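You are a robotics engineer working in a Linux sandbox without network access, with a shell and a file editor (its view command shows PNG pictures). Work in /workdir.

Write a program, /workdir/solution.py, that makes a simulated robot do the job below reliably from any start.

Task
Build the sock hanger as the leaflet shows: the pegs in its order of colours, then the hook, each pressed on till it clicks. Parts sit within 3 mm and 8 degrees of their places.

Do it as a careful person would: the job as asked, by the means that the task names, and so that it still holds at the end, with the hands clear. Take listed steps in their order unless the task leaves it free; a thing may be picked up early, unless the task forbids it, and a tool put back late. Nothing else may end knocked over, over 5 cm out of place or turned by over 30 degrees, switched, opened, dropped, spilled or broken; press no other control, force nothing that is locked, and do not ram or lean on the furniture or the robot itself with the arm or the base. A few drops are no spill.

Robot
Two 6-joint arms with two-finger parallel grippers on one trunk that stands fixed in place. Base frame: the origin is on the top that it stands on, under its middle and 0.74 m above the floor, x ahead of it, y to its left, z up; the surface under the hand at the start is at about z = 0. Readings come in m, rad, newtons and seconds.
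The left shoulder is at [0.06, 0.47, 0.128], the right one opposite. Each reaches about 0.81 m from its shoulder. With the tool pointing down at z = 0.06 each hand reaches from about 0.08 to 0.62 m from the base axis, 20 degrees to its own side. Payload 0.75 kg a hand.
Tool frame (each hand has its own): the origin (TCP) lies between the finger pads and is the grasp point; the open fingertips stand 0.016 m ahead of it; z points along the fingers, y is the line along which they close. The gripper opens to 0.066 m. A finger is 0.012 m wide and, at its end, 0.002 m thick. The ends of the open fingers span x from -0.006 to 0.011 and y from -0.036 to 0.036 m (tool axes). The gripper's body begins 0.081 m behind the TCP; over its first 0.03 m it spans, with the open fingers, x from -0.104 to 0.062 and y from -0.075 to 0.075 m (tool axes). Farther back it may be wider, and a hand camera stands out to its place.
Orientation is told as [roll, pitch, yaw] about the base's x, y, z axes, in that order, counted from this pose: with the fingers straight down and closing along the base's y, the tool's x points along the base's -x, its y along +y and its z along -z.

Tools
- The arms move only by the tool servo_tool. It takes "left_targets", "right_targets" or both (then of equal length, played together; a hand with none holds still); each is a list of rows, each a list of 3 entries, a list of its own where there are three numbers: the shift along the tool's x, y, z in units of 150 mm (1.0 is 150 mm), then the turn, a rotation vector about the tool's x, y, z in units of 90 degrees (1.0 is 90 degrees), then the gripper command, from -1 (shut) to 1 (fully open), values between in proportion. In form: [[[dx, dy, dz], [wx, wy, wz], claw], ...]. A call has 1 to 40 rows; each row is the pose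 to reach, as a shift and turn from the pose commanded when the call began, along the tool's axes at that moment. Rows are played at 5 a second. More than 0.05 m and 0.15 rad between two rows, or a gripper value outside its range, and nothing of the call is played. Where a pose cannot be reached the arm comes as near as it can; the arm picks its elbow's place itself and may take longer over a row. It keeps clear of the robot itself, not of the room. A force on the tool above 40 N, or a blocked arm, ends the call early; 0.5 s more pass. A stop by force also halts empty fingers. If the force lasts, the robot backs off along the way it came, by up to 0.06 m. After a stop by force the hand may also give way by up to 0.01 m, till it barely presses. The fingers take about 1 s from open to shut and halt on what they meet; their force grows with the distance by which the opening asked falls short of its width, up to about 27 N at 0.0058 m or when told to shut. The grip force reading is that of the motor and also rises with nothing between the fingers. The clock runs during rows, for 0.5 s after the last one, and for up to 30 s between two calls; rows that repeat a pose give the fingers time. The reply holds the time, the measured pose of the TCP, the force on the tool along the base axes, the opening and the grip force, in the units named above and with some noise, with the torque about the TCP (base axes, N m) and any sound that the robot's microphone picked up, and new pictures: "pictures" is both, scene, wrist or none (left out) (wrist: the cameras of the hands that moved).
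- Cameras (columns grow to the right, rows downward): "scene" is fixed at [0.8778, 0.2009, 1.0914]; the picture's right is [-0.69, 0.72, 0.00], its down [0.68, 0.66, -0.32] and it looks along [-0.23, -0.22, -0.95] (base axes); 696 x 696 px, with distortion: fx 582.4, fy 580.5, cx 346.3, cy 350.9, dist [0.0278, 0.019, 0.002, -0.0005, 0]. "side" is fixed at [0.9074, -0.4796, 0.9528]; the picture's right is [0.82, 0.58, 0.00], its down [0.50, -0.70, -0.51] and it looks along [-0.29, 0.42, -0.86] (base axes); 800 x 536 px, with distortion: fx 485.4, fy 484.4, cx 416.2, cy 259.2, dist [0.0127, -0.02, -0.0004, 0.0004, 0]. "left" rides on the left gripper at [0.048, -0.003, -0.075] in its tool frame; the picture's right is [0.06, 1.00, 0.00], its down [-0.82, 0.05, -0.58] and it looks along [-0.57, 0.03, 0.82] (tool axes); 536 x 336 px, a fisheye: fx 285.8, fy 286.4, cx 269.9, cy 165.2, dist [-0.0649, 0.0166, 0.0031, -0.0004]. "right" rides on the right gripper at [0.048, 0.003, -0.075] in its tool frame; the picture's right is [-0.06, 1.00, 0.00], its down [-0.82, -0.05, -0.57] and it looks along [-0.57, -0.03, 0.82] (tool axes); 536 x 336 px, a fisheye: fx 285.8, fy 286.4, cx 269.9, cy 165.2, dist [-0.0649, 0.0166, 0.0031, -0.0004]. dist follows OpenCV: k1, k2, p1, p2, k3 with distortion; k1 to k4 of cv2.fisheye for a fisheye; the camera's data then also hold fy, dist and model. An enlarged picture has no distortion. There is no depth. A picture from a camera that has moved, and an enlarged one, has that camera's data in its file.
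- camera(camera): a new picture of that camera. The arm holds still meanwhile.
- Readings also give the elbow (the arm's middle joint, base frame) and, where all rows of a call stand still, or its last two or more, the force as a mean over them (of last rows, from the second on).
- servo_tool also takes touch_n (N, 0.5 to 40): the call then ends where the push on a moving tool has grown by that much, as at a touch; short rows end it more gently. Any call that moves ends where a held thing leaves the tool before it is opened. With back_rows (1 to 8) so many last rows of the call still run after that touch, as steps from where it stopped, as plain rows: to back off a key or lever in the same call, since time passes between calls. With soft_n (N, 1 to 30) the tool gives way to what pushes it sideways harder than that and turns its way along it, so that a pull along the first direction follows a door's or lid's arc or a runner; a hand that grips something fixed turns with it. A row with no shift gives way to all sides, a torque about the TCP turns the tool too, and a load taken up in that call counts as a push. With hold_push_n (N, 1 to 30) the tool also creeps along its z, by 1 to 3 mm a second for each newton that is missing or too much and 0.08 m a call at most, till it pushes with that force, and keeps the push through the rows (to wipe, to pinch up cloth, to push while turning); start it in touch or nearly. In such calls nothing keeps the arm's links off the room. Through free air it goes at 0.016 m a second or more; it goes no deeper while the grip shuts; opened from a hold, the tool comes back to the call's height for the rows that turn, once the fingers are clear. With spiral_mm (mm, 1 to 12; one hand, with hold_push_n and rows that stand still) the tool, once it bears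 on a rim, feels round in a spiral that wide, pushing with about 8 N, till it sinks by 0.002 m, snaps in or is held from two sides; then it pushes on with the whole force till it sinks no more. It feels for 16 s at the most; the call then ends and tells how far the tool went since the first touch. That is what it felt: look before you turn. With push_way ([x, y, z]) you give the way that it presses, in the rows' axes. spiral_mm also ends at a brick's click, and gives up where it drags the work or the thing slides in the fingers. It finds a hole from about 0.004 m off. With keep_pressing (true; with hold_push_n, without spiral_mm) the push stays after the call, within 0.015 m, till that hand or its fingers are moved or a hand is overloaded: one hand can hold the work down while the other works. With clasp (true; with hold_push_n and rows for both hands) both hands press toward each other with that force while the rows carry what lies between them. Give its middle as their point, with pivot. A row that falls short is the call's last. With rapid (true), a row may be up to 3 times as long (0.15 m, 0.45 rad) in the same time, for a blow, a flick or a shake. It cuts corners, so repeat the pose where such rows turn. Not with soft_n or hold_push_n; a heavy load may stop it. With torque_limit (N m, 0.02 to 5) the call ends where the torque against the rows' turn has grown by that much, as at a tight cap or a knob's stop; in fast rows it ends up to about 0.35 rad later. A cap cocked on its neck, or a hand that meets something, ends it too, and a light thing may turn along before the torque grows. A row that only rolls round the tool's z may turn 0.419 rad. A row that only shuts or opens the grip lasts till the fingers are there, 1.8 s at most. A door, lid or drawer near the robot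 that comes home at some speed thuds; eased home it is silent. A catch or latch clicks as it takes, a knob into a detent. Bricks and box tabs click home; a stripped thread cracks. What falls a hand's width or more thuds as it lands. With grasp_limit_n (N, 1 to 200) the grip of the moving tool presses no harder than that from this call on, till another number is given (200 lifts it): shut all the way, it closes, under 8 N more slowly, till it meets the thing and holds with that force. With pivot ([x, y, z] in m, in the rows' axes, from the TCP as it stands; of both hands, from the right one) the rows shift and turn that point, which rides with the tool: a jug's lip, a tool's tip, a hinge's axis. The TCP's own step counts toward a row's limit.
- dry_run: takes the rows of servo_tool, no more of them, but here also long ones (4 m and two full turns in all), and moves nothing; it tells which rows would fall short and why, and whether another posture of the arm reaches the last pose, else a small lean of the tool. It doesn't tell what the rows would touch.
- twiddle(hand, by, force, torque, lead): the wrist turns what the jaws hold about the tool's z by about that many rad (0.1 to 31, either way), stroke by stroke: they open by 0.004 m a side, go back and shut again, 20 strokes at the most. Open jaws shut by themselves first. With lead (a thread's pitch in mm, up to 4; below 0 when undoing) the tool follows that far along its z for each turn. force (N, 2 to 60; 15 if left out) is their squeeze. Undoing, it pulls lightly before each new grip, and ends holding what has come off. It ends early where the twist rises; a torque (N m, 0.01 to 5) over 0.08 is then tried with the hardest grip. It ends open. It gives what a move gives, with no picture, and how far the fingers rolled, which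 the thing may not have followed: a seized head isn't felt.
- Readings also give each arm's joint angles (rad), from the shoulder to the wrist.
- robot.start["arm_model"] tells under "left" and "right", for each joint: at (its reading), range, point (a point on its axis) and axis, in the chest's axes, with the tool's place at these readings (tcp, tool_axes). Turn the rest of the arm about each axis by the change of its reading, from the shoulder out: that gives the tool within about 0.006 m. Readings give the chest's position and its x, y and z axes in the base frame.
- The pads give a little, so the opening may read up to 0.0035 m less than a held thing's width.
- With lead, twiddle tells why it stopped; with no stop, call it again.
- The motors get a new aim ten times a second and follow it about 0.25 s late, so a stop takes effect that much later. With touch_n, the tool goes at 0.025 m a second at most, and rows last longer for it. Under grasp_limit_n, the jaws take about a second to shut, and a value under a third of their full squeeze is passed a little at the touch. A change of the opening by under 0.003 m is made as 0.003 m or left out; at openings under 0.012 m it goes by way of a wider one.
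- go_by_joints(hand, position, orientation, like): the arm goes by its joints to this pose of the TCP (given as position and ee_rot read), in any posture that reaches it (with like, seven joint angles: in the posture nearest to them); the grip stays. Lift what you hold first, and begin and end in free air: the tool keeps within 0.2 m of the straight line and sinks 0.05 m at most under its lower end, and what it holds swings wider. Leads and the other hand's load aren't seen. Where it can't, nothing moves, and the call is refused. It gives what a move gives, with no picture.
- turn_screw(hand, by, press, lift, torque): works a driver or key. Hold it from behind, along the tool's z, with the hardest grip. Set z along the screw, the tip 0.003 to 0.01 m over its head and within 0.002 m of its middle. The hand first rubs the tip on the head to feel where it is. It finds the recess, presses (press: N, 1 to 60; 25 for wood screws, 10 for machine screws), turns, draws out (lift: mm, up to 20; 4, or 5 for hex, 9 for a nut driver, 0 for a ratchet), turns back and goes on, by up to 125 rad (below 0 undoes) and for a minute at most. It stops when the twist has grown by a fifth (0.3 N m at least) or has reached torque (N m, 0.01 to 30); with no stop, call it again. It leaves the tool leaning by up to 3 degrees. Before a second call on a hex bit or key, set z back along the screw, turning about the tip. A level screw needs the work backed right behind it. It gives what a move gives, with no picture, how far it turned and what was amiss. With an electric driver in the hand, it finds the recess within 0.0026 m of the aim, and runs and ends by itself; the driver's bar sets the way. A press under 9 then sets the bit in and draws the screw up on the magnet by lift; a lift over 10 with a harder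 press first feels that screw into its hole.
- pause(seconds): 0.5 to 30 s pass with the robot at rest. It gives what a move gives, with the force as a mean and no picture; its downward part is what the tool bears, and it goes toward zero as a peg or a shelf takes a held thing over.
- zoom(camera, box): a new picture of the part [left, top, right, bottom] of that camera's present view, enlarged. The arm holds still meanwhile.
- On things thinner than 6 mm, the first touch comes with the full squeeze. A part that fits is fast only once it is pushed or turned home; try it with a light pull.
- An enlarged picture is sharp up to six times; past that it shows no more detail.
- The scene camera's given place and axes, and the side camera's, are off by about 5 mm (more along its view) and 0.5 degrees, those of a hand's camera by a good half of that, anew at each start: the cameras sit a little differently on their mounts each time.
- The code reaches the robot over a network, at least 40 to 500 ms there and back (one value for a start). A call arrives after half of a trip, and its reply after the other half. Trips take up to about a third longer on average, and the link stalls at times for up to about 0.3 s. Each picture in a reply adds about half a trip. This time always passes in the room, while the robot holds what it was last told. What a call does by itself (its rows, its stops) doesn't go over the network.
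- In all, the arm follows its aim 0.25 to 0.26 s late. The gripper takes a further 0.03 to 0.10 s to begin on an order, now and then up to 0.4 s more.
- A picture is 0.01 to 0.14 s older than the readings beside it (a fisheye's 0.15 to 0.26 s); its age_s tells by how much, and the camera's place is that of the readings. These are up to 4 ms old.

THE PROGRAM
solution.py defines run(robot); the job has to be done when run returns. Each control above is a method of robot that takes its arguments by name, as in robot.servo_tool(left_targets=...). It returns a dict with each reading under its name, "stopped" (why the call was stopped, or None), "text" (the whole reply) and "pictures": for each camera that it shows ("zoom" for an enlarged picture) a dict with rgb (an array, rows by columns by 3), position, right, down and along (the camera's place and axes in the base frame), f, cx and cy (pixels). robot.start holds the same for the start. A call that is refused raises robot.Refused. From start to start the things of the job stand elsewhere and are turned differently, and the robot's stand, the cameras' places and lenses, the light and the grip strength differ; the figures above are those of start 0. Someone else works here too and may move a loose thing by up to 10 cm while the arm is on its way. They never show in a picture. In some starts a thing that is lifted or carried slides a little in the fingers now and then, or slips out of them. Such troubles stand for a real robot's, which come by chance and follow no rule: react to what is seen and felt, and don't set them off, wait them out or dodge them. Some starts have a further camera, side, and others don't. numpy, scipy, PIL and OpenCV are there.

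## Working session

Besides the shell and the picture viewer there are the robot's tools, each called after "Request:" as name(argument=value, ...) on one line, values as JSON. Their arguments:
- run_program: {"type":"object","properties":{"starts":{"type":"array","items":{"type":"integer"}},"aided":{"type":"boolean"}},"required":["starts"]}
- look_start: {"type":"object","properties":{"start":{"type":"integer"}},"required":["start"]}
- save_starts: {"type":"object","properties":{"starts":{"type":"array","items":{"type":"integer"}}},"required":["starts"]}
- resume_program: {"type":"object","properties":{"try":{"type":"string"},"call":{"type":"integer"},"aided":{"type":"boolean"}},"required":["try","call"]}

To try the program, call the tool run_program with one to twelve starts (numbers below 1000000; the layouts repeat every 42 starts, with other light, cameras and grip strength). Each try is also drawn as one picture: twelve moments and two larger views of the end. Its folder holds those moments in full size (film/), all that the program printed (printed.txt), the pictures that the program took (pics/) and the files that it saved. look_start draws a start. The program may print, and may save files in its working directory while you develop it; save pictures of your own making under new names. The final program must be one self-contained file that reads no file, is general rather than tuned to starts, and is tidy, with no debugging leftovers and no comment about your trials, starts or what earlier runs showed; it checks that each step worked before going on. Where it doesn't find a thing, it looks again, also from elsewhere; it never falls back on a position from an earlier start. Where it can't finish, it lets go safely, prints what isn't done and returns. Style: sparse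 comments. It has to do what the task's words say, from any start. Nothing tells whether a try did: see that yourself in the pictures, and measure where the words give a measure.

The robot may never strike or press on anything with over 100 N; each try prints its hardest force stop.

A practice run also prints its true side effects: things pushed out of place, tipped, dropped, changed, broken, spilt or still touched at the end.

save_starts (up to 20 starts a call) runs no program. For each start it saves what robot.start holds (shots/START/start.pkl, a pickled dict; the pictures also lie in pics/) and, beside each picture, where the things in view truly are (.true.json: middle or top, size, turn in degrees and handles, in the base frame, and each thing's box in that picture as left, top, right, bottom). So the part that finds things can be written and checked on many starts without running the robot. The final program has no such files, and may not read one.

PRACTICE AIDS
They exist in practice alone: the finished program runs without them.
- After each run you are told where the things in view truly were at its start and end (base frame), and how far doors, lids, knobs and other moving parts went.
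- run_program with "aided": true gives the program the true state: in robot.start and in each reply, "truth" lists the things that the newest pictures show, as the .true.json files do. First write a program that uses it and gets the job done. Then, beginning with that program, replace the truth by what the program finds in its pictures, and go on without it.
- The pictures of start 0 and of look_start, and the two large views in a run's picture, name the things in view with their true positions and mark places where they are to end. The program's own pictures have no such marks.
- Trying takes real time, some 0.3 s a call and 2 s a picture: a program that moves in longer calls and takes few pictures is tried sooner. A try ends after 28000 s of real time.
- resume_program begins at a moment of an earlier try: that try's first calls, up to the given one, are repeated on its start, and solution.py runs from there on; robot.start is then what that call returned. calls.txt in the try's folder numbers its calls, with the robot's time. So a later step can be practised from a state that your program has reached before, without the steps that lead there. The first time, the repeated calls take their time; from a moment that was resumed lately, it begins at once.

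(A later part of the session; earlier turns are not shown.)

Request:
run_program(starts=[156,157,158,159,161,162,163,166,167,176,145,141])

```text
start 156: the program ran to its end; ended at 910 s after 612 calls; force stops 0; side effects: none; picture: runs/022_start156/film.png
truly, at the start (base frame, m): sock hanger frame middle [0.449, 0.044, 0.009], turned 93.0 degrees; red sock peg middle [0.458, -0.307, 0.011], turned 99.0 degrees; orange sock peg middle [0.552, 0.388, 0.011], turned 105.0 degrees; yellow sock peg middle [0.567, -0.291, 0.011], turned 99.0 degrees; green sock peg middle [0.584, -0.399, 0.011], turned 99.0 degrees; teal sock peg middle [0.535, 0.451, 0.011], turned 105.0 degrees; blue sock peg middle [0.475, -0.416, 0.011], turned 99.0 degrees; purple sock peg middle [0.569, 0.325, 0.011], turned 105.0 degrees; hanger hook middle [0.442, 0.358, 0.01], turned 105.0 degrees; hanger leaflet middle [0.208, -0.005, 0.133], turned 88.0 degrees; hanger hook tray middle [0.497, 0.373, 0.007], turned 105.0 degrees; hanger peg tray middle [0.524, -0.353, 0.007], turned 99.0 degrees
truly, at the end (base frame, m): sock hanger frame middle [0.444, 0.034, 0.009], turned 93.0 degrees; red sock peg middle [0.511, -0.113, 0.012], turned 93.0 degrees; orange sock peg middle [0.509, -0.063, 0.012], turned 93.0 degrees; yellow sock peg middle [0.506, -0.013, 0.011], turned 93.0 degrees; green sock peg middle [0.504, 0.037, 0.011], turned 93.0 degrees; teal sock peg middle [0.501, 0.087, 0.012], turned 93.0 degrees; blue sock peg middle [0.499, 0.137, 0.011], turned 93.0 degrees; purple sock peg middle [0.497, 0.187, 0.011], turned 93.0 degrees; hanger hook middle [0.381, 0.031, 0.011], turned 93.0 degrees; hanger hook tray middle [0.497, 0.373,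 0.007], turned 105.0 degrees; hanger peg tray middle [0.524, -0.353, 0.007], turned 99.0 degrees
Setback: the purple peg is not where it was seen.
The sock hanger is built.
real 1453 s

start 157: the program ran to its end; ended at 683 s after 526 calls; force stops 0; side effects: none; picture: runs/022_start157/film.png
truly, at the start (base frame, m): sock hanger frame middle [0.401, -0.012, 0.009], turned 94.0 degrees; red sock peg middle [0.45, -0.296, 0.011], turned 71.0 degrees; orange sock peg middle [0.53, 0.321, 0.011], turned 86.0 degrees; yellow sock peg middle [0.554, -0.331, 0.011], turned 71.0 degrees; green sock peg middle [0.519, -0.435, 0.011], turned 71.0 degrees; teal sock peg middle [0.535, 0.386, 0.011], turned 86.0 degrees; blue sock peg middle [0.414, -0.4, 0.011], turned 71.0 degrees; purple sock peg middle [0.526, 0.256, 0.011], turned 86.0 degrees; hanger hook middle [0.416, 0.329, 0.01], turned 86.0 degrees; hanger leaflet middle [0.204, -0.039, 0.133], turned 92.0 degrees; hanger hook tray middle [0.474, 0.325, 0.007], turned 86.0 degrees; hanger peg tray middle [0.487, -0.367, 0.007], turned 71.0 degrees
truly, at the end (base frame, m): sock hanger frame middle [0.401, -0.008, 0.009], turned 93.0 degrees; red sock peg middle [0.47, -0.155, 0.011], turned 94.0 degrees; orange sock peg middle [0.467, -0.105, 0.011], turned 93.0 degrees; yellow sock peg middle [0.464, -0.055, 0.012], turned 93.0 degrees; green sock peg middle [0.461, -0.005, 0.012], turned 93.0 degrees; teal sock peg middle [0.459, 0.045, 0.012], turned 93.0 degrees; blue sock peg middle [0.456, 0.095, 0.012], turned 93.0 degrees; purple sock peg middle [0.453, 0.145, 0.012], turned 93.0 degrees; hanger hook middle [0.338, -0.012, 0.011], turned 94.0 degrees; hanger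 peg tray middle [0.487, -0.367, 0.007], turned 71.0 degrees; hanger hook tray middle [0.474, 0.325, 0.007], turned 86.0 degrees
The sock hanger is built.
real 1248 s

start 158: the program ran to its end; ended at 548 s after 326 calls; force stops 0; side effects: none; picture: runs/022_start158/film.png
truly, at the start (base frame, m): sock hanger frame middle [0.483, 0.029, 0.009], turned 97.0 degrees; red sock peg middle [0.466, -0.287, 0.011], turned 77.0 degrees; orange sock peg middle [0.567, 0.372, 0.011], turned 83.0 degrees; yellow sock peg middle [0.573, -0.312, 0.011], turned 77.0 degrees; green sock peg middle [0.548, -0.419, 0.011], turned 77.0 degrees; teal sock peg middle [0.576, 0.436, 0.011], turned 83.0 degrees; blue sock peg middle [0.441, -0.394, 0.011], turned 77.0 degrees; purple sock peg middle [0.559, 0.307, 0.011], turned 83.0 degrees; hanger hook middle [0.454, 0.387, 0.01], turned 83.0 degrees; hanger leaflet middle [0.194, -0.018, 0.133], turned 87.0 degrees; hanger peg tray middle [0.51, -0.354, 0.007], turned 77.0 degrees; hanger hook tray middle [0.511, 0.379, 0.007], turned 83.0 degrees
truly, at the end (base frame, m): sock hanger frame middle [0.484, 0.028, 0.009], turned 97.0 degrees; red sock peg middle [0.561, -0.113, 0.012], turned 97.0 degrees; orange sock peg middle [0.567, 0.372, 0.011], turned 83.0 degrees; yellow sock peg middle [0.574, -0.308, 0.011], turned 77.0 degrees; green sock peg middle [0.549, -0.415, 0.011], turned 77.0 degrees; teal sock peg middle [0.576, 0.436, 0.011], turned 83.0 degrees; blue sock peg middle [0.442, -0.39, 0.011], turned 77.0 degrees; purple sock peg middle [0.559, 0.307, 0.011], turned 83.0 degrees; hanger hook middle [0.454, 0.387, 0.01], turned 83.0 degrees; hanger hook tray middle [0.511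, 0.379, 0.007], turned 83.0 degrees; hanger peg tray middle [0.511, -0.35, 0.007], turned 77.0 degrees
Setback: the fingers did not get round the orange peg.
Setback: the fingers did not get round the orange peg.
Setback: the orange peg is not where it was seen.
Setback: the fingers did not get round the orange peg.
Setback: the orange peg is not where it was seen.
Setback: the orange peg is not where it was seen.
Setback: the fingers did not get round the orange peg.
Setback: the orange peg is not where it was seen.
Setback: the orange peg is not where it was seen.
Not done: the orange peg is not where it was seen. Still to go on: orange, yellow, green, teal, blue, purple, hook.
real 1016 s

start 159: the program ran to its end; ended at 758 s after 574 calls; force stops 0; side effects: none; picture: runs/022_start159/film.png
truly, at the start (base frame, m): sock hanger frame middle [0.404, 0.057, 0.009], turned 89.0 degrees; red sock peg middle [0.461, -0.209, 0.011], turned 62.0 degrees; orange sock peg middle [0.509, 0.365, 0.011], turned 82.0 degrees; yellow sock peg middle [0.559, -0.26, 0.011], turned 62.0 degrees; green sock peg middle [0.508, -0.358, 0.011], turned 62.0 degrees; teal sock peg middle [0.518, 0.43, 0.011], turned 82.0 degrees; blue sock peg middle [0.41, -0.307, 0.011], turned 62.0 degrees; purple sock peg middle [0.5, 0.301, 0.011], turned 82.0 degrees; hanger hook middle [0.395, 0.382, 0.01], turned 82.0 degrees; hanger leaflet middle [0.18, 0.066, 0.133], turned 89.0 degrees; hanger peg tray middle [0.487, -0.285, 0.007], turned 62.0 degrees; hanger hook tray middle [0.453, 0.373, 0.007], turned 82.0 degrees
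truly, at the end (base frame, m): sock hanger frame middle [0.381, 0.035, 0.009], turned 88.0 degrees; red sock peg middle [0.437, -0.116, 0.011], turned 88.0 degrees; orange sock peg middle [0.438, -0.066, 0.011], turned 88.0 degrees; yellow sock peg middle [0.44, -0.016, 0.012], turned 89.0 degrees; green sock peg middle [0.441, 0.034, 0.011], turned 88.0 degrees; teal sock peg middle [0.443, 0.084, 0.012], turned 88.0 degrees; blue sock peg middle [0.444, 0.134, 0.011], turned 89.0 degrees; purple sock peg middle [0.445, 0.184, 0.012], turned 88.0 degrees; hanger hook middle [0.318, 0.037, 0.011], turned 89.0 degrees; hanger hook tray middle [0.453, 0.373, 0.007], turned 82.0 degrees; hanger peg tray middle [0.487, -0.285, 0.007], turned 62.0 degrees
Setback: the blue peg sits badly in the fingers.
The sock hanger is built.
real 1350 s

start 161: the program ran to its end; ended at 920 s after 555 calls; force stops 0; side effects: none; picture: runs/022_start161/film.png
truly, at the start (base frame, m): sock hanger frame middle [0.458, 0.012, 0.009], turned 89.0 degrees; red sock peg middle [0.461, -0.269, 0.011], turned 80.0 degrees; orange sock peg middle [0.561, 0.314, 0.011], turned 81.0 degrees; yellow sock peg middle [0.569, -0.289, 0.011], turned 80.0 degrees; green sock peg middle [0.55, -0.397, 0.011], turned 80.0 degrees; teal sock peg middle [0.571, 0.379, 0.011], turned 81.0 degrees; blue sock peg middle [0.441, -0.378, 0.011], turned 80.0 degrees; purple sock peg middle [0.551, 0.25, 0.011], turned 81.0 degrees; hanger hook middle [0.448, 0.332, 0.01], turned 81.0 degrees; hanger leaflet middle [0.189, 0.014, 0.133], turned 93.0 degrees; hanger hook tray middle [0.505, 0.323, 0.007], turned 81.0 degrees; hanger peg tray middle [0.508, -0.334, 0.007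], turned 80.0 degrees
truly, at the end (base frame, m): sock hanger frame middle [0.457, -0.02, 0.009], turned 90.0 degrees; red sock peg middle [0.519, -0.169, 0.012], turned 91.0 degrees; orange sock peg middle [0.518, -0.119, 0.011], turned 90.0 degrees; yellow sock peg middle [0.518, -0.069, 0.012], turned 90.0 degrees; green sock peg middle [0.518, -0.019, 0.012], turned 90.0 degrees; teal sock peg middle [0.517, 0.031, 0.012], turned 91.0 degrees; blue sock peg middle [0.517, 0.081, 0.012], turned 90.0 degrees; purple sock peg middle [0.517, 0.131, 0.012], turned 90.0 degrees; hanger hook middle [0.394, -0.02, 0.011], turned 89.0 degrees; hanger peg tray middle [0.508, -0.334, 0.007], turned 80.0 degrees; hanger hook tray middle [0.505, 0.323, 0.007], turned 81.0 degrees
Setback: the right arm was stopped: stopped in row 5 (right hand): the held thing left the tool; the commanded pose is now the measured one.
The sock hanger is built.
real 1462 s

start 162: the program ran to its end; ended at 725 s after 546 calls; force stops 0; side effects: none; picture: runs/022_start162/film.png
truly, at the start (base frame, m): sock hanger frame middle [0.445, 0.009, 0.009], turned 93.0 degrees; red sock peg middle [0.465, -0.251, 0.011], turned 73.0 degrees; orange sock peg middle [0.579, 0.334, 0.011], turned 90.0 degrees; yellow sock peg middle [0.571, -0.282, 0.011], turned 73.0 degrees; green sock peg middle [0.539, -0.388, 0.011], turned 73.0 degrees; teal sock peg middle [0.579, 0.399, 0.011], turned 90.0 degrees; blue sock peg middle [0.434, -0.356, 0.011], turned 73.0 degrees; purple sock peg middle [0.58, 0.269, 0.011], turned 90.0 degrees; hanger hook middle [0.465, 0.334, 0.01], turned 90.0 degrees; hanger leaflet middle [0.2, -0.015, 0.133], turned 93.0 degrees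; hanger peg tray middle [0.505, -0.32, 0.007], turned 73.0 degrees; hanger hook tray middle [0.523, 0.334, 0.007], turned 90.0 degrees
truly, at the end (base frame, m): sock hanger frame middle [0.44, -0.001, 0.009], turned 93.0 degrees; red sock peg middle [0.508, -0.148, 0.012], turned 93.0 degrees; orange sock peg middle [0.506, -0.098, 0.011], turned 93.0 degrees; yellow sock peg middle [0.503, -0.048, 0.012], turned 93.0 degrees; green sock peg middle [0.501, 0.002, 0.011], turned 93.0 degrees; teal sock peg middle [0.498, 0.052, 0.012], turned 93.0 degrees; blue sock peg middle [0.496, 0.102, 0.012], turned 93.0 degrees; purple sock peg middle [0.493, 0.152, 0.012], turned 93.0 degrees; hanger hook middle [0.377, -0.004, 0.011], turned 93.0 degrees; hanger peg tray middle [0.505, -0.32, 0.007], turned 73.0 degrees; hanger hook tray middle [0.523, 0.334, 0.007], turned 90.0 degrees
The sock hanger is built.
real 1286 s

start 163: the program ran to its end; ended at 977 s after 741 calls; force stops 0; side effects: none; picture: runs/022_start163/film.png
truly, at the start (base frame, m): sock hanger frame middle [0.482, 0.021, 0.009], turned 105.0 degrees; red sock peg middle [0.472, -0.274, 0.011], turned 100.0 degrees; orange sock peg middle [0.561, 0.372, 0.011], turned 90.0 degrees; yellow sock peg middle [0.58, -0.255, 0.011], turned 100.0 degrees; green sock peg middle [0.599, -0.363, 0.011], turned 100.0 degrees; teal sock peg middle [0.561, 0.437, 0.011], turned 90.0 degrees; blue sock peg middle [0.491, -0.382, 0.011], turned 100.0 degrees; purple sock peg middle [0.561, 0.307, 0.011], turned 90.0 degrees; hanger hook middle [0.447, 0.372, 0.01], turned 90.0 degrees; hanger leaflet middle [0.218, 0.008, 0.133], turned 83.0 degrees; hanger peg tray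 middle [0.539, -0.318, 0.007], turned 100.0 degrees; hanger hook tray middle [0.504, 0.372, 0.007], turned 90.0 degrees
truly, at the end (base frame, m): sock hanger frame middle [0.454, 0.022, 0.009], turned 107.0 degrees; red sock peg middle [0.555, -0.104, 0.012], turned 107.0 degrees; orange sock peg middle [0.54, -0.057, 0.011], turned 107.0 degrees; yellow sock peg middle [0.526, -0.009, 0.011], turned 107.0 degrees; green sock peg middle [0.511, 0.039, 0.011], turned 107.0 degrees; teal sock peg middle [0.497, 0.087, 0.012], turned 107.0 degrees; blue sock peg middle [0.483, 0.135, 0.012], turned 107.0 degrees; purple sock peg middle [0.468, 0.183, 0.011], turned 107.0 degrees; hanger hook middle [0.393, 0.004, 0.011], turned 107.0 degrees; hanger hook tray middle [0.504, 0.372, 0.007], turned 90.0 degrees; hanger peg tray middle [0.539, -0.318, 0.007], turned 100.0 degrees
Setback: the orange peg slid in the fingers.
Setback: the blue peg slid in the fingers.
Setback: the blue peg slid in the fingers.
Setback: the purple peg slid in the fingers.
The sock hanger is built.
real 1595 s

start 166: the program ran to its end; ended at 909 s after 562 calls; force stops 0; side effects: none; picture: runs/022_start166/film.png
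truly, at the start (base frame, m): sock hanger frame middle [0.476, 0.005, 0.009], turned 87.0 degrees; red sock peg middle [0.427, -0.263, 0.011], turned 95.0 degrees; orange sock peg middle [0.56, 0.362, 0.011], turned 108.0 degrees; yellow sock peg middle [0.537, -0.254, 0.011], turned 95.0 degrees; green sock peg middle [0.546, -0.364, 0.011], turned 95.0 degrees; teal sock peg middle [0.539, 0.424, 0.011], turned 108.0 degrees; blue sock peg middle [0.436, -0.373, 0.011], turned 95.0 degrees; purple sock peg middle [0.58, 0.301, 0.011], turned 108.0 degrees; hanger hook middle [0.451, 0.327, 0.01], turned 108.0 degrees; hanger leaflet middle [0.204, -0.025, 0.133], turned 79.0 degrees; hanger peg tray middle [0.49, -0.313, 0.007], turned 95.0 degrees; hanger hook tray middle [0.506, 0.345, 0.007], turned 108.0 degrees
truly, at the end (base frame, m): sock hanger frame middle [0.452, -0.017, 0.009], turned 87.0 degrees; red sock peg middle [0.504, -0.17, 0.012], turned 88.0 degrees; orange sock peg middle [0.507, -0.12, 0.011], turned 87.0 degrees; yellow sock peg middle [0.51, -0.07, 0.011], turned 87.0 degrees; green sock peg middle [0.512, -0.02, 0.011], turned 87.0 degrees; teal sock peg middle [0.515, 0.03, 0.012], turned 87.0 degrees; blue sock peg middle [0.518, 0.08, 0.012], turned 87.0 degrees; purple sock peg middle [0.52, 0.129, 0.012], turned 87.0 degrees; hanger hook middle [0.389, -0.013, 0.011], turned 86.0 degrees; hanger hook tray middle [0.506, 0.345, 0.007], turned 108.0 degrees; hanger peg tray middle [0.49, -0.313, 0.007], turned 95.0 degrees
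The sock hanger is built.
real 1406 s

start 167: the program ran to its end; ended at 1042 s after 638 calls; force stops 0; side effects: none; picture: runs/022_start167/film.png
truly, at the start (base frame, m): sock hanger frame middle [0.48, 0.044, 0.009], turned 92.0 degrees; red sock peg middle [0.428, -0.292, 0.011], turned 104.0 degrees; orange sock peg middle [0.558, 0.378, 0.011], turned 93.0 degrees; yellow sock peg middle [0.535, -0.266, 0.011], turned 104.0 degrees; green sock peg middle [0.561, -0.373, 0.011], turned 104.0 degrees; teal sock peg middle [0.554, 0.443, 0.011], turned 93.0 degrees; blue sock peg middle [0.454, -0.399, 0.011], turned 104.0 degrees; purple sock peg middle [0.562, 0.313, 0.011], turned 93.0 degrees; hanger hook middle [0.444, 0.371, 0.01], turned 93.0 degrees; hanger leaflet middle [0.21, 0.003, 0.133], turned 83.0 degrees; hanger peg tray middle [0.498, -0.331, 0.007], turned 104.0 degrees; hanger hook tray middle [0.502, 0.374, 0.007], turned 93.0 degrees
truly, at the end (base frame, m): sock hanger frame middle [0.466, 0.058, 0.009], turned 90.0 degrees; red sock peg middle [0.527, -0.091, 0.011], turned 90.0 degrees; orange sock peg middle [0.526, -0.041, 0.011], turned 91.0 degrees; yellow sock peg middle [0.526, 0.008, 0.012], turned 90.0 degrees; green sock peg middle [0.526, 0.059, 0.012], turned 90.0 degrees; teal sock peg middle [0.526, 0.109, 0.012], turned 90.0 degrees; blue sock peg middle [0.525, 0.159, 0.012], turned 91.0 degrees; purple sock peg middle [0.525, 0.209, 0.012], turned 91.0 degrees; hanger hook middle [0.402, 0.058, 0.011], turned 91.0 degrees; hanger hook tray middle [0.502, 0.374, 0.007], turned 93.0 degrees; hanger peg tray middle [0.498, -0.331, 0.007], turned 104.0 degrees
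Setback: the teal peg slid in the fingers.
The sock hanger is built.
real 1575 s

start 176: the program ran to its end; ended at 1005 s after 618 calls; force stops 0; side effects: none; picture: runs/022_start176/film.png
truly, at the start (base frame, m): sock hanger frame middle [0.475, 0.015, 0.009], turned 99.0 degrees; red sock peg middle [0.441, -0.25, 0.011], turned 82.0 degrees; orange sock peg middle [0.573, 0.373, 0.011], turned 95.0 degrees; yellow sock peg middle [0.55, -0.265, 0.011], turned 82.0 degrees; green sock peg middle [0.535, -0.374, 0.011], turned 82.0 degrees; teal sock peg middle [0.568, 0.438, 0.011], turned 95.0 degrees; blue sock peg middle [0.426, -0.359, 0.011], turned 82.0 degrees; purple sock peg middle [0.579, 0.309, 0.011], turned 95.0 degrees; hanger hook middle [0.459, 0.363, 0.01], turned 95.0 degrees; hanger leaflet middle [0.229, 0.041, 0.133], turned 91.0 degrees; hanger peg tray middle [0.491, -0.313, 0.007], turned 82.0 degrees
truly, at the end (base frame, m): sock hanger frame middle [0.467, 0.035, 0.009], turned 97.0 degrees; red sock peg middle [0.545, -0.107, 0.011], turned 97.0 degrees; orange sock peg middle [0.539, -0.058, 0.012], turned 96.0 degrees; yellow sock peg middle [0.533, -0.008, 0.011], turned 97.0 degrees; green sock peg middle [0.527, 0.042, 0.011], turned 96.0 degrees; teal sock peg middle [0.521, 0.091, 0.012], turned 97.0 degrees; blue sock peg middle [0.515, 0.141, 0.012], turned 98.0 degrees; purple sock peg middle [0.509, 0.191, 0.012], turned 96.0 degrees; hanger hook middle [0.405, 0.027, 0.011], turned 97.0 degrees; hanger hook tray middle [0.517, 0.368, 0.007], turned 95.0 degrees; hanger peg tray middle [0.491, -0.313, 0.007], turned 82.0 degrees
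Setback: the blue peg is not where it was seen.
The sock hanger is built.
real 1552 s

start 145: the program ran to its end; ended at 884 s after 637 calls; force stops 0; side effects: none; picture: runs/022_start145/film.png
truly, at the start (base frame, m): sock hanger frame middle [0.454, -0.026, 0.009], turned 93.0 degrees; red sock peg middle [0.456, -0.296, 0.011], turned 82.0 degrees; orange sock peg middle [0.574, 0.352, 0.011], turned 81.0 degrees; yellow sock peg middle [0.565, -0.312, 0.011], turned 82.0 degrees; green sock peg middle [0.549, -0.421, 0.011], turned 82.0 degrees; teal sock peg middle [0.585, 0.416, 0.011], turned 81.0 degrees; blue sock peg middle [0.44, -0.405, 0.011], turned 82.0 degrees; purple sock peg middle [0.564, 0.288, 0.011], turned 81.0 degrees; hanger hook middle [0.462, 0.371, 0.01], turned 81.0 degrees; hanger leaflet middle [0.228, -0.003, 0.133], turned 88.0 degrees; hanger peg tray middle [0.506, -0.359, 0.007], turned 82.0 degrees; hanger hook tray middle [0.518, 0.361, 0.007], turned 81.0 degrees
truly, at the end (base frame, m): sock hanger frame middle [0.463, -0.04, 0.009], turned 93.0 degrees; red sock peg middle [0.53, -0.187, 0.011], turned 93.0 degrees; orange sock peg middle [0.528, -0.137, 0.012], turned 93.0 degrees; yellow sock peg middle [0.525, -0.087, 0.012], turned 93.0 degrees; green sock peg middle [0.523, -0.037, 0.012], turned 93.0 degrees; teal sock peg middle [0.521, 0.013, 0.012], turned 93.0 degrees; blue sock peg middle [0.518, 0.063, 0.012], turned 92.0 degrees; purple sock peg middle [0.516, 0.113, 0.012], turned 93.0 degrees; hanger hook middle [0.4, -0.043, 0.011], turned 93.0 degrees; hanger peg tray middle [0.506, -0.359, 0.007], turned 82.0 degrees; hanger hook tray middle [0.518, 0.361,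 0.007], turned 81.0 degrees
Setback: the teal peg is not where it was seen.
The sock hanger is built.
real 1501 s

start 141: the program ran to its end; ended at 937 s after 582 calls; force stops 0; side effects: none; picture: runs/022_start141/film.png
truly, at the start (base frame, m): sock hanger frame middle [0.424, 0.043, 0.009], turned 72.0 degrees; red sock peg middle [0.372, -0.253, 0.011], turned 104.0 degrees; orange sock peg middle [0.521, 0.385, 0.011], turned 88.0 degrees; yellow sock peg middle [0.479, -0.226, 0.011], turned 104.0 degrees; green sock peg middle [0.505, -0.333, 0.011], turned 104.0 degrees; teal sock peg middle [0.524, 0.45, 0.011], turned 88.0 degrees; blue sock peg middle [0.398, -0.359, 0.011], turned 104.0 degrees; purple sock peg middle [0.518, 0.32, 0.011], turned 88.0 degrees; hanger hook middle [0.406, 0.39, 0.01], turned 88.0 degrees; hanger leaflet middle [0.19, 0.08, 0.133], turned 86.0 degrees; hanger peg tray middle [0.442, -0.292, 0.007], turned 104.0 degrees; hanger hook tray middle [0.464, 0.387, 0.007], turned 88.0 degrees
truly, at the end (base frame, m): sock hanger frame middle [0.398, 0.068, 0.009], turned 70.0 degrees; red sock peg middle [0.405, -0.093, 0.012], turned 70.0 degrees; orange sock peg middle [0.421, -0.046, 0.012], turned 70.0 degrees; yellow sock peg middle [0.438, 0.001, 0.012], turned 70.0 degrees; green sock peg middle [0.455, 0.048, 0.012], turned 70.0 degrees; teal sock peg middle [0.472, 0.095, 0.012], turned 69.0 degrees; blue sock peg middle [0.489, 0.142, 0.012], turned 70.0 degrees; purple sock peg middle [0.506, 0.189, 0.012], turned 70.0 degrees; hanger hook middle [0.339, 0.089, 0.011], turned 71.0 degrees; hanger hook tray middle [0.464, 0.387, 0.007], turned 88.0 degrees; hanger peg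 tray middle [0.442, -0.292, 0.007], turned 104.0 degrees
The sock hanger is built.
real 1474 s
```

```bash
cd /workdir && wc -l src/*.py && ./py exp/sm.py 022 | head -120
```

```text
  156 src/a_geom.py
  240 src/b_track.py
  126 src/c_shapes.py
  194 src/d_arm.py
  180 src/e_survey.py
  137 src/f_plan.py
  351 src/g_job.py
 1384 total
022_start141 seat max 0.2 0.2 1.1 q68 reR10 4/6 20N | orL0> 4/1 z0 | orR30 7/5 10N | yeR10 4/4 11N | S-20,-30 9/0 | grR20 4/5 22N | S0,60 4/0 | teL20 4/5 14N | S10,-10 4/0 | blR20> 4/1 z0 | blL10 4/4 19N | puL10 4/4 21N | hoL15 4/5 21N
022_start145 seat max 0.4 0.3 0.6 q3 reR10 4/6 19N | orL0> 4/1 z0 | orR30 5/5 17N | yeR10 4/5 19N | S-10,-20 4/0 | grR10 4/5 16N | S-10,40 4/0 | teL5 1/0 !sight_loose | teL5 5/6 15N | blR10> 4/1 z-1 | blL35 5/5 19N | puL10 4/5 19N | S30,-30 4/0 | hoL-20> 5/1 z0 | hoR5 4/6 18N
022_start156 seat max 0.2 0.3 0.6 q65 reR10 4/6 13N | orL-30> 4/1 z-2 | orR10 4/6 12N | S0,-20 4/0 | yeR15 6/5 22N | S0,10 4/0 | grR-10> 6/1 z-1 | grL25 4/4 20N | teL10 4/4 19N | blR0> 5/1 slid3/7 z-1 | blL35 4/6 21N | puL10 0/0 !sight_loose | puL0 4/5 15N | hoL5 4/7 22N
022_start157 seat max 0.3 0.7 1.0 q7 reR10 4/5 15N | orL-20> 4/1 z-1 | orR35 5/5 19N | yeR20 4/5 19N | grR10> 4/1 z-2 | grL30 5/5 19N | teL10 4/5 18N | blR10> 4/1 z-2 | blL35 4/4 15N | puL10 4/5 15N | hoL5 4/5 19N
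022_start158 seat max 0.1 0.2 0.3 q77 reR10 4/6 21N | orR10 10/0 !take | frR0 4/0 !take | orR20 2/0 !sight_loose | orR10 11/0 !take | frR0 2/0 !sight_loose | orR20 2/0 !sight_loose | orR-10 13/0 !take | frR0 2/0 !sight_loose | orR20 3/0 !sight_loose
022_start159 seat max 0.3 0.4 0.3 q7 reR10 4/5 19N | orL-10> 4/1 z0 | orR35 4/6 20N | yeR20 4/5 14N | S-20,-20 5/0 | grR25 5/7 15N | teL20 5/5 15N | blR-30> 4/1 z0 | blL35 7/0 !pick_up | blL35 5/6 21N | puL10 4/5 15N | hoL20 4/4 20N
022_start161 seat max 0.2 0.2 1.2 q3 reR10 4/6 14N slid1/8 | orL0> 4/1 z0 | orR10 5/5 16N | yeR20 4/5 14N | S0,-30 4/0 | grR25 4/5 18N | teL15 5/6 14N | blR0> 4/1 !play | blL15 4/8 21N | puL10 4/4 21N | hoL0> 4/1 z0 | hoR10 4/4 19N
022_start162 seat max 0.3 0.4 0.4 q65 reR10 4/4 16N | orL20> 4/1 z0 | orR0 4/5 18N | S0,-10 4/0 | yeR10 4/4 21N | grR10> 4/1 z0 | grL25 4/5 19N | teL10 4/4 22N | blR0> 4/1 z-1 | blL30 5/5 15N | puL10 5/5 21N | hoL10 4/4 18N
022_start163 seat max 0.3 0.3 0.6 q68 reR15 4/6 15N | orL-10> 4/1 z0 | orR20 4/0 !pick_up | orR20 4/5 18N | yeR25 4/5 16N | S-20,-20 4/0 | grR25 7/4 18N | S0,30 5/0 | teL10 4/5 15N | blR-10> 6/1 z-1 | blL30 5/0 !pick_up | blL30 4/1 slid4/20 !thread | blL30 4/7 22N | puL10 4/0 !pick_up | puL0 4/5 16N | hoL-20> 5/1 z-1 | hoR25 4/5 20N
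022_start166 seat max 0.3 0.4 0.8 q3 reR10 4/6 24N | orL0> 4/1 z0 | orR20 6/4 17N | yeR20 4/5 21N | S-20,-20 7/0 | grR25 4/4 13N | teL10 4/4 14N | blR20> 4/1 z0 | blL5 6/6 19N | puL10 4/4 15N | hoL-30> 4/1 z-3 | hoR10 4/4 22N
022_start167 seat max 0.1 0.7 0.6 q3 reR10 4/5 13N | orL0> 4/1 z0 | orR20 4/5 22N | S-10,0 4/0 | yeR25 5/5 21N | S-10,20 8/0 | grR0> 6/1 z0 | grL20 4/6 21N | teL10 4/0 !pick_up | teL0 4/6 16N | blR-10> 6/1 z-1 | blL30 4/5 20N | puL10 4/5 15N | hoL5 4/5 19N
022_start176 seat max 0.3 0.3 0.8 q65 reR10 4/7 21N | orL0> 4/1 z0 | orR30 6/5 24N | yeR25 4/4 11N | S0,-30 4/0 | grR25 4/6 13N | S0,60 4/0 | teL10 4/6 22N | blR0> 4/1 z0 | blL35 0/0 !sight_loose | blL10 4/5 14N | puL10 4/4 20N | S-20,20 7/0 | hoL20 4/5 20N | S12,-27 4/0
```

```bash
cd /workdir && cat src/e_survey.py
```

```text
# ---------------------------------------------------------------- the table, seen by a fixed camera

CELL = 2 * MM
GRID = np.stack(np.meshgrid(np.arange(0.1, 0.8, CELL), np.arange(-0.66, 0.66, CELL), 10 * MM), -1)[:, :, 0]


def cells(points):
    return (points[..., :2] - GRID[0, 0, :2]) / CELL


def stamp(size, outlines):
    mask = np.zeros(size, np.uint8)
    for outline in outlines:
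        cv2.fillConvexPoly(mask, cv2.convexHull(np.int32(outline * 16)), 1, shift=4)
    return mask


def grown(mask, radius):
    return cv2.dilate(mask, cv2.getStructuringElement(cv2.MORPH_ELLIPSE, (2 * radius + 1,) * 2))


def lying_fit(shape, guess, view, cue):
    fit = Fit(shape, guess, [view], cue, (8, 8, 0.1, 0.1, 0.1, 8), pivot=pose(shape.middle))
    return fit.search(8 * MM, 8 * DEG, MM).persist(0.62, (2, 1), axes=(1, 5, 0), sizes=(1,))


def shows_spring(view, peg):
    """The spring's ring stands out over the jaws on a peg's top face only."""
    ring, jaws = (apply(peg, np.array([[(x + k, y, 12.2) for k in (-1, 0, 1) for y in (-3, -2.3, 2.3, 3)]]) * MM)
                  for x in (29, 38))
    ring, jaws = (hue_and_saturation(sample(view.rgb, view.project(points)))[1] for points in (ring, jaws))
    return np.percentile(ring, 25) < 0.85 * jaws.mean()


def name_colours(hues, labels):
    """A different label for each hue."""
    gaps = wrap(np.subtract.outer(hues, [HUES[label] for label in labels]) * DEG)
    return [labels[k] for k in linear_sum_assignment(gaps ** 2)[1]]


class Survey:
    def __init__(self, robot, camera):
        self.robot, self.camera, self.too_high = robot, camera, 0.0
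        self.view = self.close_up(np.array([(x, y, z) for x, z in ((0, 0.3), (0.75, 0)) for y in (-0.6, 0.6)]))
        self.leaflet = self.find_leaflet()
        self.too_high = self.leaflet[2, 3]
        self.leaflet, self.view.T = raised(self.leaflet, -self.too_high), raised(self.view.T, -self.too_high)
        self.pixels = self.view.project(GRID)
        self.bare = self.ground(norm(GRID - (0.48, 0, 0), axis=2) < 0.2)
        face = leaflet_face(np.linspace(-1, 1, 22), np.linspace(0, 1, 16))
        self.obstacle = apply(self.leaflet, face.reshape(-1, 3))
        printed = grown(stamp(self.view.rgb.shape[:2], [self.view.project(self.obstacle)]), 2)
        self.table = stamp(self.bare.shape, [cv2.findNonZero(self.bare)]) > sample(printed, self.pixels)

    def close_up(self, points):
        whole = View(self.robot.start["pictures"][self.camera])
        pixels = whole.project(points)
        middle = np.clip((pixels.min(0) + pixels.max(0)) / 2, 0, whole.size)
        half = np.maximum(np.ptp(pixels, axis=0) / 2 + 14, 48)
        box = np.clip([middle - half, middle + half], 0, whole.size).astype(int)
        view = View(self.robot.zoom(camera=self.camera, box=box.ravel().tolist())["pictures"]["zoom"])
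        view.T = raised(view.T, -self.too_high)
        return view

    def ground(self, within):
        """The stretch of surface that looks like most of what lies within the mask."""
        red, green, blue = cv2.split(np.log(blur(sample(self.view.rgb, self.pixels), 1) + 8))
        tint = np.dstack([(green - (red + blue) / 2) / 0.05, (red - blue) / 0.16, green / 0.9])
        shown = self.view.shows(self.pixels)
        usual = np.median(tint[shown & within], 0)
        alike = np.uint8(shown & (norm(tint - usual, axis=2) < 1.1))
        labels = cv2.connectedComponents(cv2.medianBlur(alike, 5))[1]
        return np.uint8(labels == 1 + np.bincount(labels[within], minlength=2)[1:].argmax())

    def room(self, thing, on_table=True, moved_to=None):
        """How far each cell of the table, or of what the thing lies on, is from any other thing."""
        own = grown(stamp(self.bare.shape, [cells(thing)]), 4)
        free = own | (self.bare if on_table else self.ground(grown(own, 2) > own))
        if moved_to is not None:
            free &= 1 - grown(stamp(free.shape, [cells(moved_to)]), 1)
        return cv2.distanceTransform(cv2.medianBlur(free, 7), cv2.DIST_L2, 5) * CELL

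    def matches(self, shape, image, count):
        """The poses at which the shape, seen from above, stands out most from even surroundings."""
        plan = sample(image, self.pixels)
        plan[~self.table] = np.median(plan[self.table])
        corners = [solid.corners - shape.middle for solid in shape.solids]
        radius = int(norm(np.vstack(corners)[:, :2], axis=1).max() / CELL) + 6
        yaws = np.linspace(-np.pi, np.pi, int(1.3 * radius), endpoint=False)
        scores = []
        for yaw in yaws:
            outlines = [apply(flat_pose(0, 0, 0, yaw), points)[:, :2] / CELL + radius for points in corners]
            inside = stamp((2 * radius + 1,) * 2, outlines)
            around = grown(inside, 4) - grown(inside, 1)
            own, beside, squares = (cv2.filter2D(values, -1, np.float32(mask / mask.sum()))
                                    for values, mask in ((plan, inside), (plan, around), (plan ** 2, around)))
            scores.append((own - beside) / np.sqrt(squares - beside ** 2 + 0.01))
        best, found = np.max(scores, 0) * self.table, []
        for _ in range(count):
            cell = np.unravel_index(best.argmax(), best.shape)
            middle = flat_pose(*GRID[cell][:2], 0, yaws[np.argmax([score[cell] for score in scores])])
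            found.append(middle @ pose(-shape.middle))
            best *= 1 - grown(stamp(best.shape, [cells(apply(middle, 1.4 * np.vstack(corners)))]), 1)
        return found

    def confirm(self, name, shape, cue, guesses):
        """The shape's pose at the first guess where it fits a close-up."""
        for guess in guesses:
            fit = lying_fit(shape, guess, self.close_up(apply(guess, shape.corners)), cue)
            if fit.quality > 0.38:
                return fit.T
        raise Trouble(f"the {self.camera} camera does not show the {name}")

    def find_leaflet(self):
        shape, spread = leaflet_shape(), (99, 99, 8, 0.3, 0.3, 30)
        rough = Fit(shape, pose((0.2, 0, 0)), [self.view], whiteness, spread).search(0.18, 30 * DEG, 15 * MM)
        page = self.close_up(apply(rough.refine((25, 15)).T, shape.corners))
        fit = Fit(shape, rough.T, [page], whiteness, spread).refine((12, 6, 3))
        if fit.quality < 0.3:
            raise Trouble(f"the {self.camera} camera does not show the leaflet")
        return fit.T

    def read_order(self):
        """The pegs' colours from left to right in the leaflet's view from above."""
        panel = apply(self.leaflet, leaflet_face(np.linspace(0.24, 0.99, 320), np.linspace(0.02, 0.25, 140)))
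        page = self.close_up(panel.reshape(-1, 3))
        rgb = sample(page.rgb, page.project(panel))
        rgb *= 220 / np.percentile(rgb, 70, (0, 1))
        vivid = np.maximum(hue_and_saturation(rgb)[1] - 0.2, 0)
        profile = blur(vivid, 3).sum(0)
        columns = find_peaks(profile, distance=20, prominence=0.1 * profile.max())[0][-len(HUES):]
        if len(columns) < len(HUES):
            raise Trouble(f"the {self.camera} camera does not show the order of colours")
        colours = blur(rgb * vivid[..., None], 3).sum(0)[columns] / profile[columns, None]
        return name_colours(hue_and_saturation([colours])[0][0], list(HUES))

    def find_frame(self, shape):
        guesses = self.matches(Shape(frame_solids()), whiteness(self.view), 3)
        return self.confirm("frame", shape, whiteness, guesses)

    def find_pegs(self, label, known):
        """(hue, roll, pose) for each peg of about this colour that is not at a known pose."""
        part = Part(label)
        jaws = np.array([[(x, y, 11) for x in range(22, 33) for y in (-5, 5)]]) * MM
        middle = pose(part.shape.middle)
        for guess in self.matches(part.shape, part.cue(self.view), 4):
            if any(apart(guess @ middle, T @ middle) < 12 * MM for T in known):
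                continue
            view = self.close_up(apply(guess, part.shape.corners))
            fits = [(roll, lying_fit(Part(label, roll).shape, T, view, part.cue))
                    for roll in (0, 1, -1) for T in (guess, swung(guess @ middle, np.pi) @ inv(middle))]
            roll, fit = max(fits, key=lambda pair: pair[1].quality * (0.7 if pair[0] else 1))
            colour = np.median(sample(view.rgb, view.project(apply(fit.T, jaws))), 1, keepdims=True)
            hue, saturation = np.ravel(hue_and_saturation(colour))
            if fit.quality > 0.38 and saturation > 0.12 and abs(wrap((hue - HUES[label]) * DEG)) < 33 * DEG:
                yield hue, roll or (0 if shows_spring(view, fit.T) else 2), fit.T

    def find_part(self, part, mounted):
        """The part as it lies, and its pose. A peg that could pass for another colour is held against that one."""
        if part.is_hook:
            return part, self.confirm(part.name, part.shape, part.cue, self.matches(part.shape, part.cue(self.view), 6))
        loose = [label for label in HUES if label not in mounted]
        sought, known, hues, rolls = [part.label], list(mounted.values()), [], []
        for label in sought:
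            for hue, roll, T in self.find_pegs(label, known):
                hues, rolls = hues + [hue], rolls + [(roll, T)]
                known.append(T)
                labels = name_colours(hues, loose)
                if part.label in labels:
                    roll, T = rolls[labels.index(part.label)]
                    return Part(part.label, roll), T
                sought += set(labels) - set(sought)
        raise Trouble(f"the {self.camera} camera does not show the {part.name}")

    def check_seat(self, part, seat):
        off = inv(seat) @ self.confirm(f"{part.name} on its stud", part.shape, part.cue, [seat])
        if norm(off[:2, 3]) > 3 * MM or abs(yaw_of(off)) > 8 * DEG:
            raise Trouble(f"the {part.name} is out of place")
```

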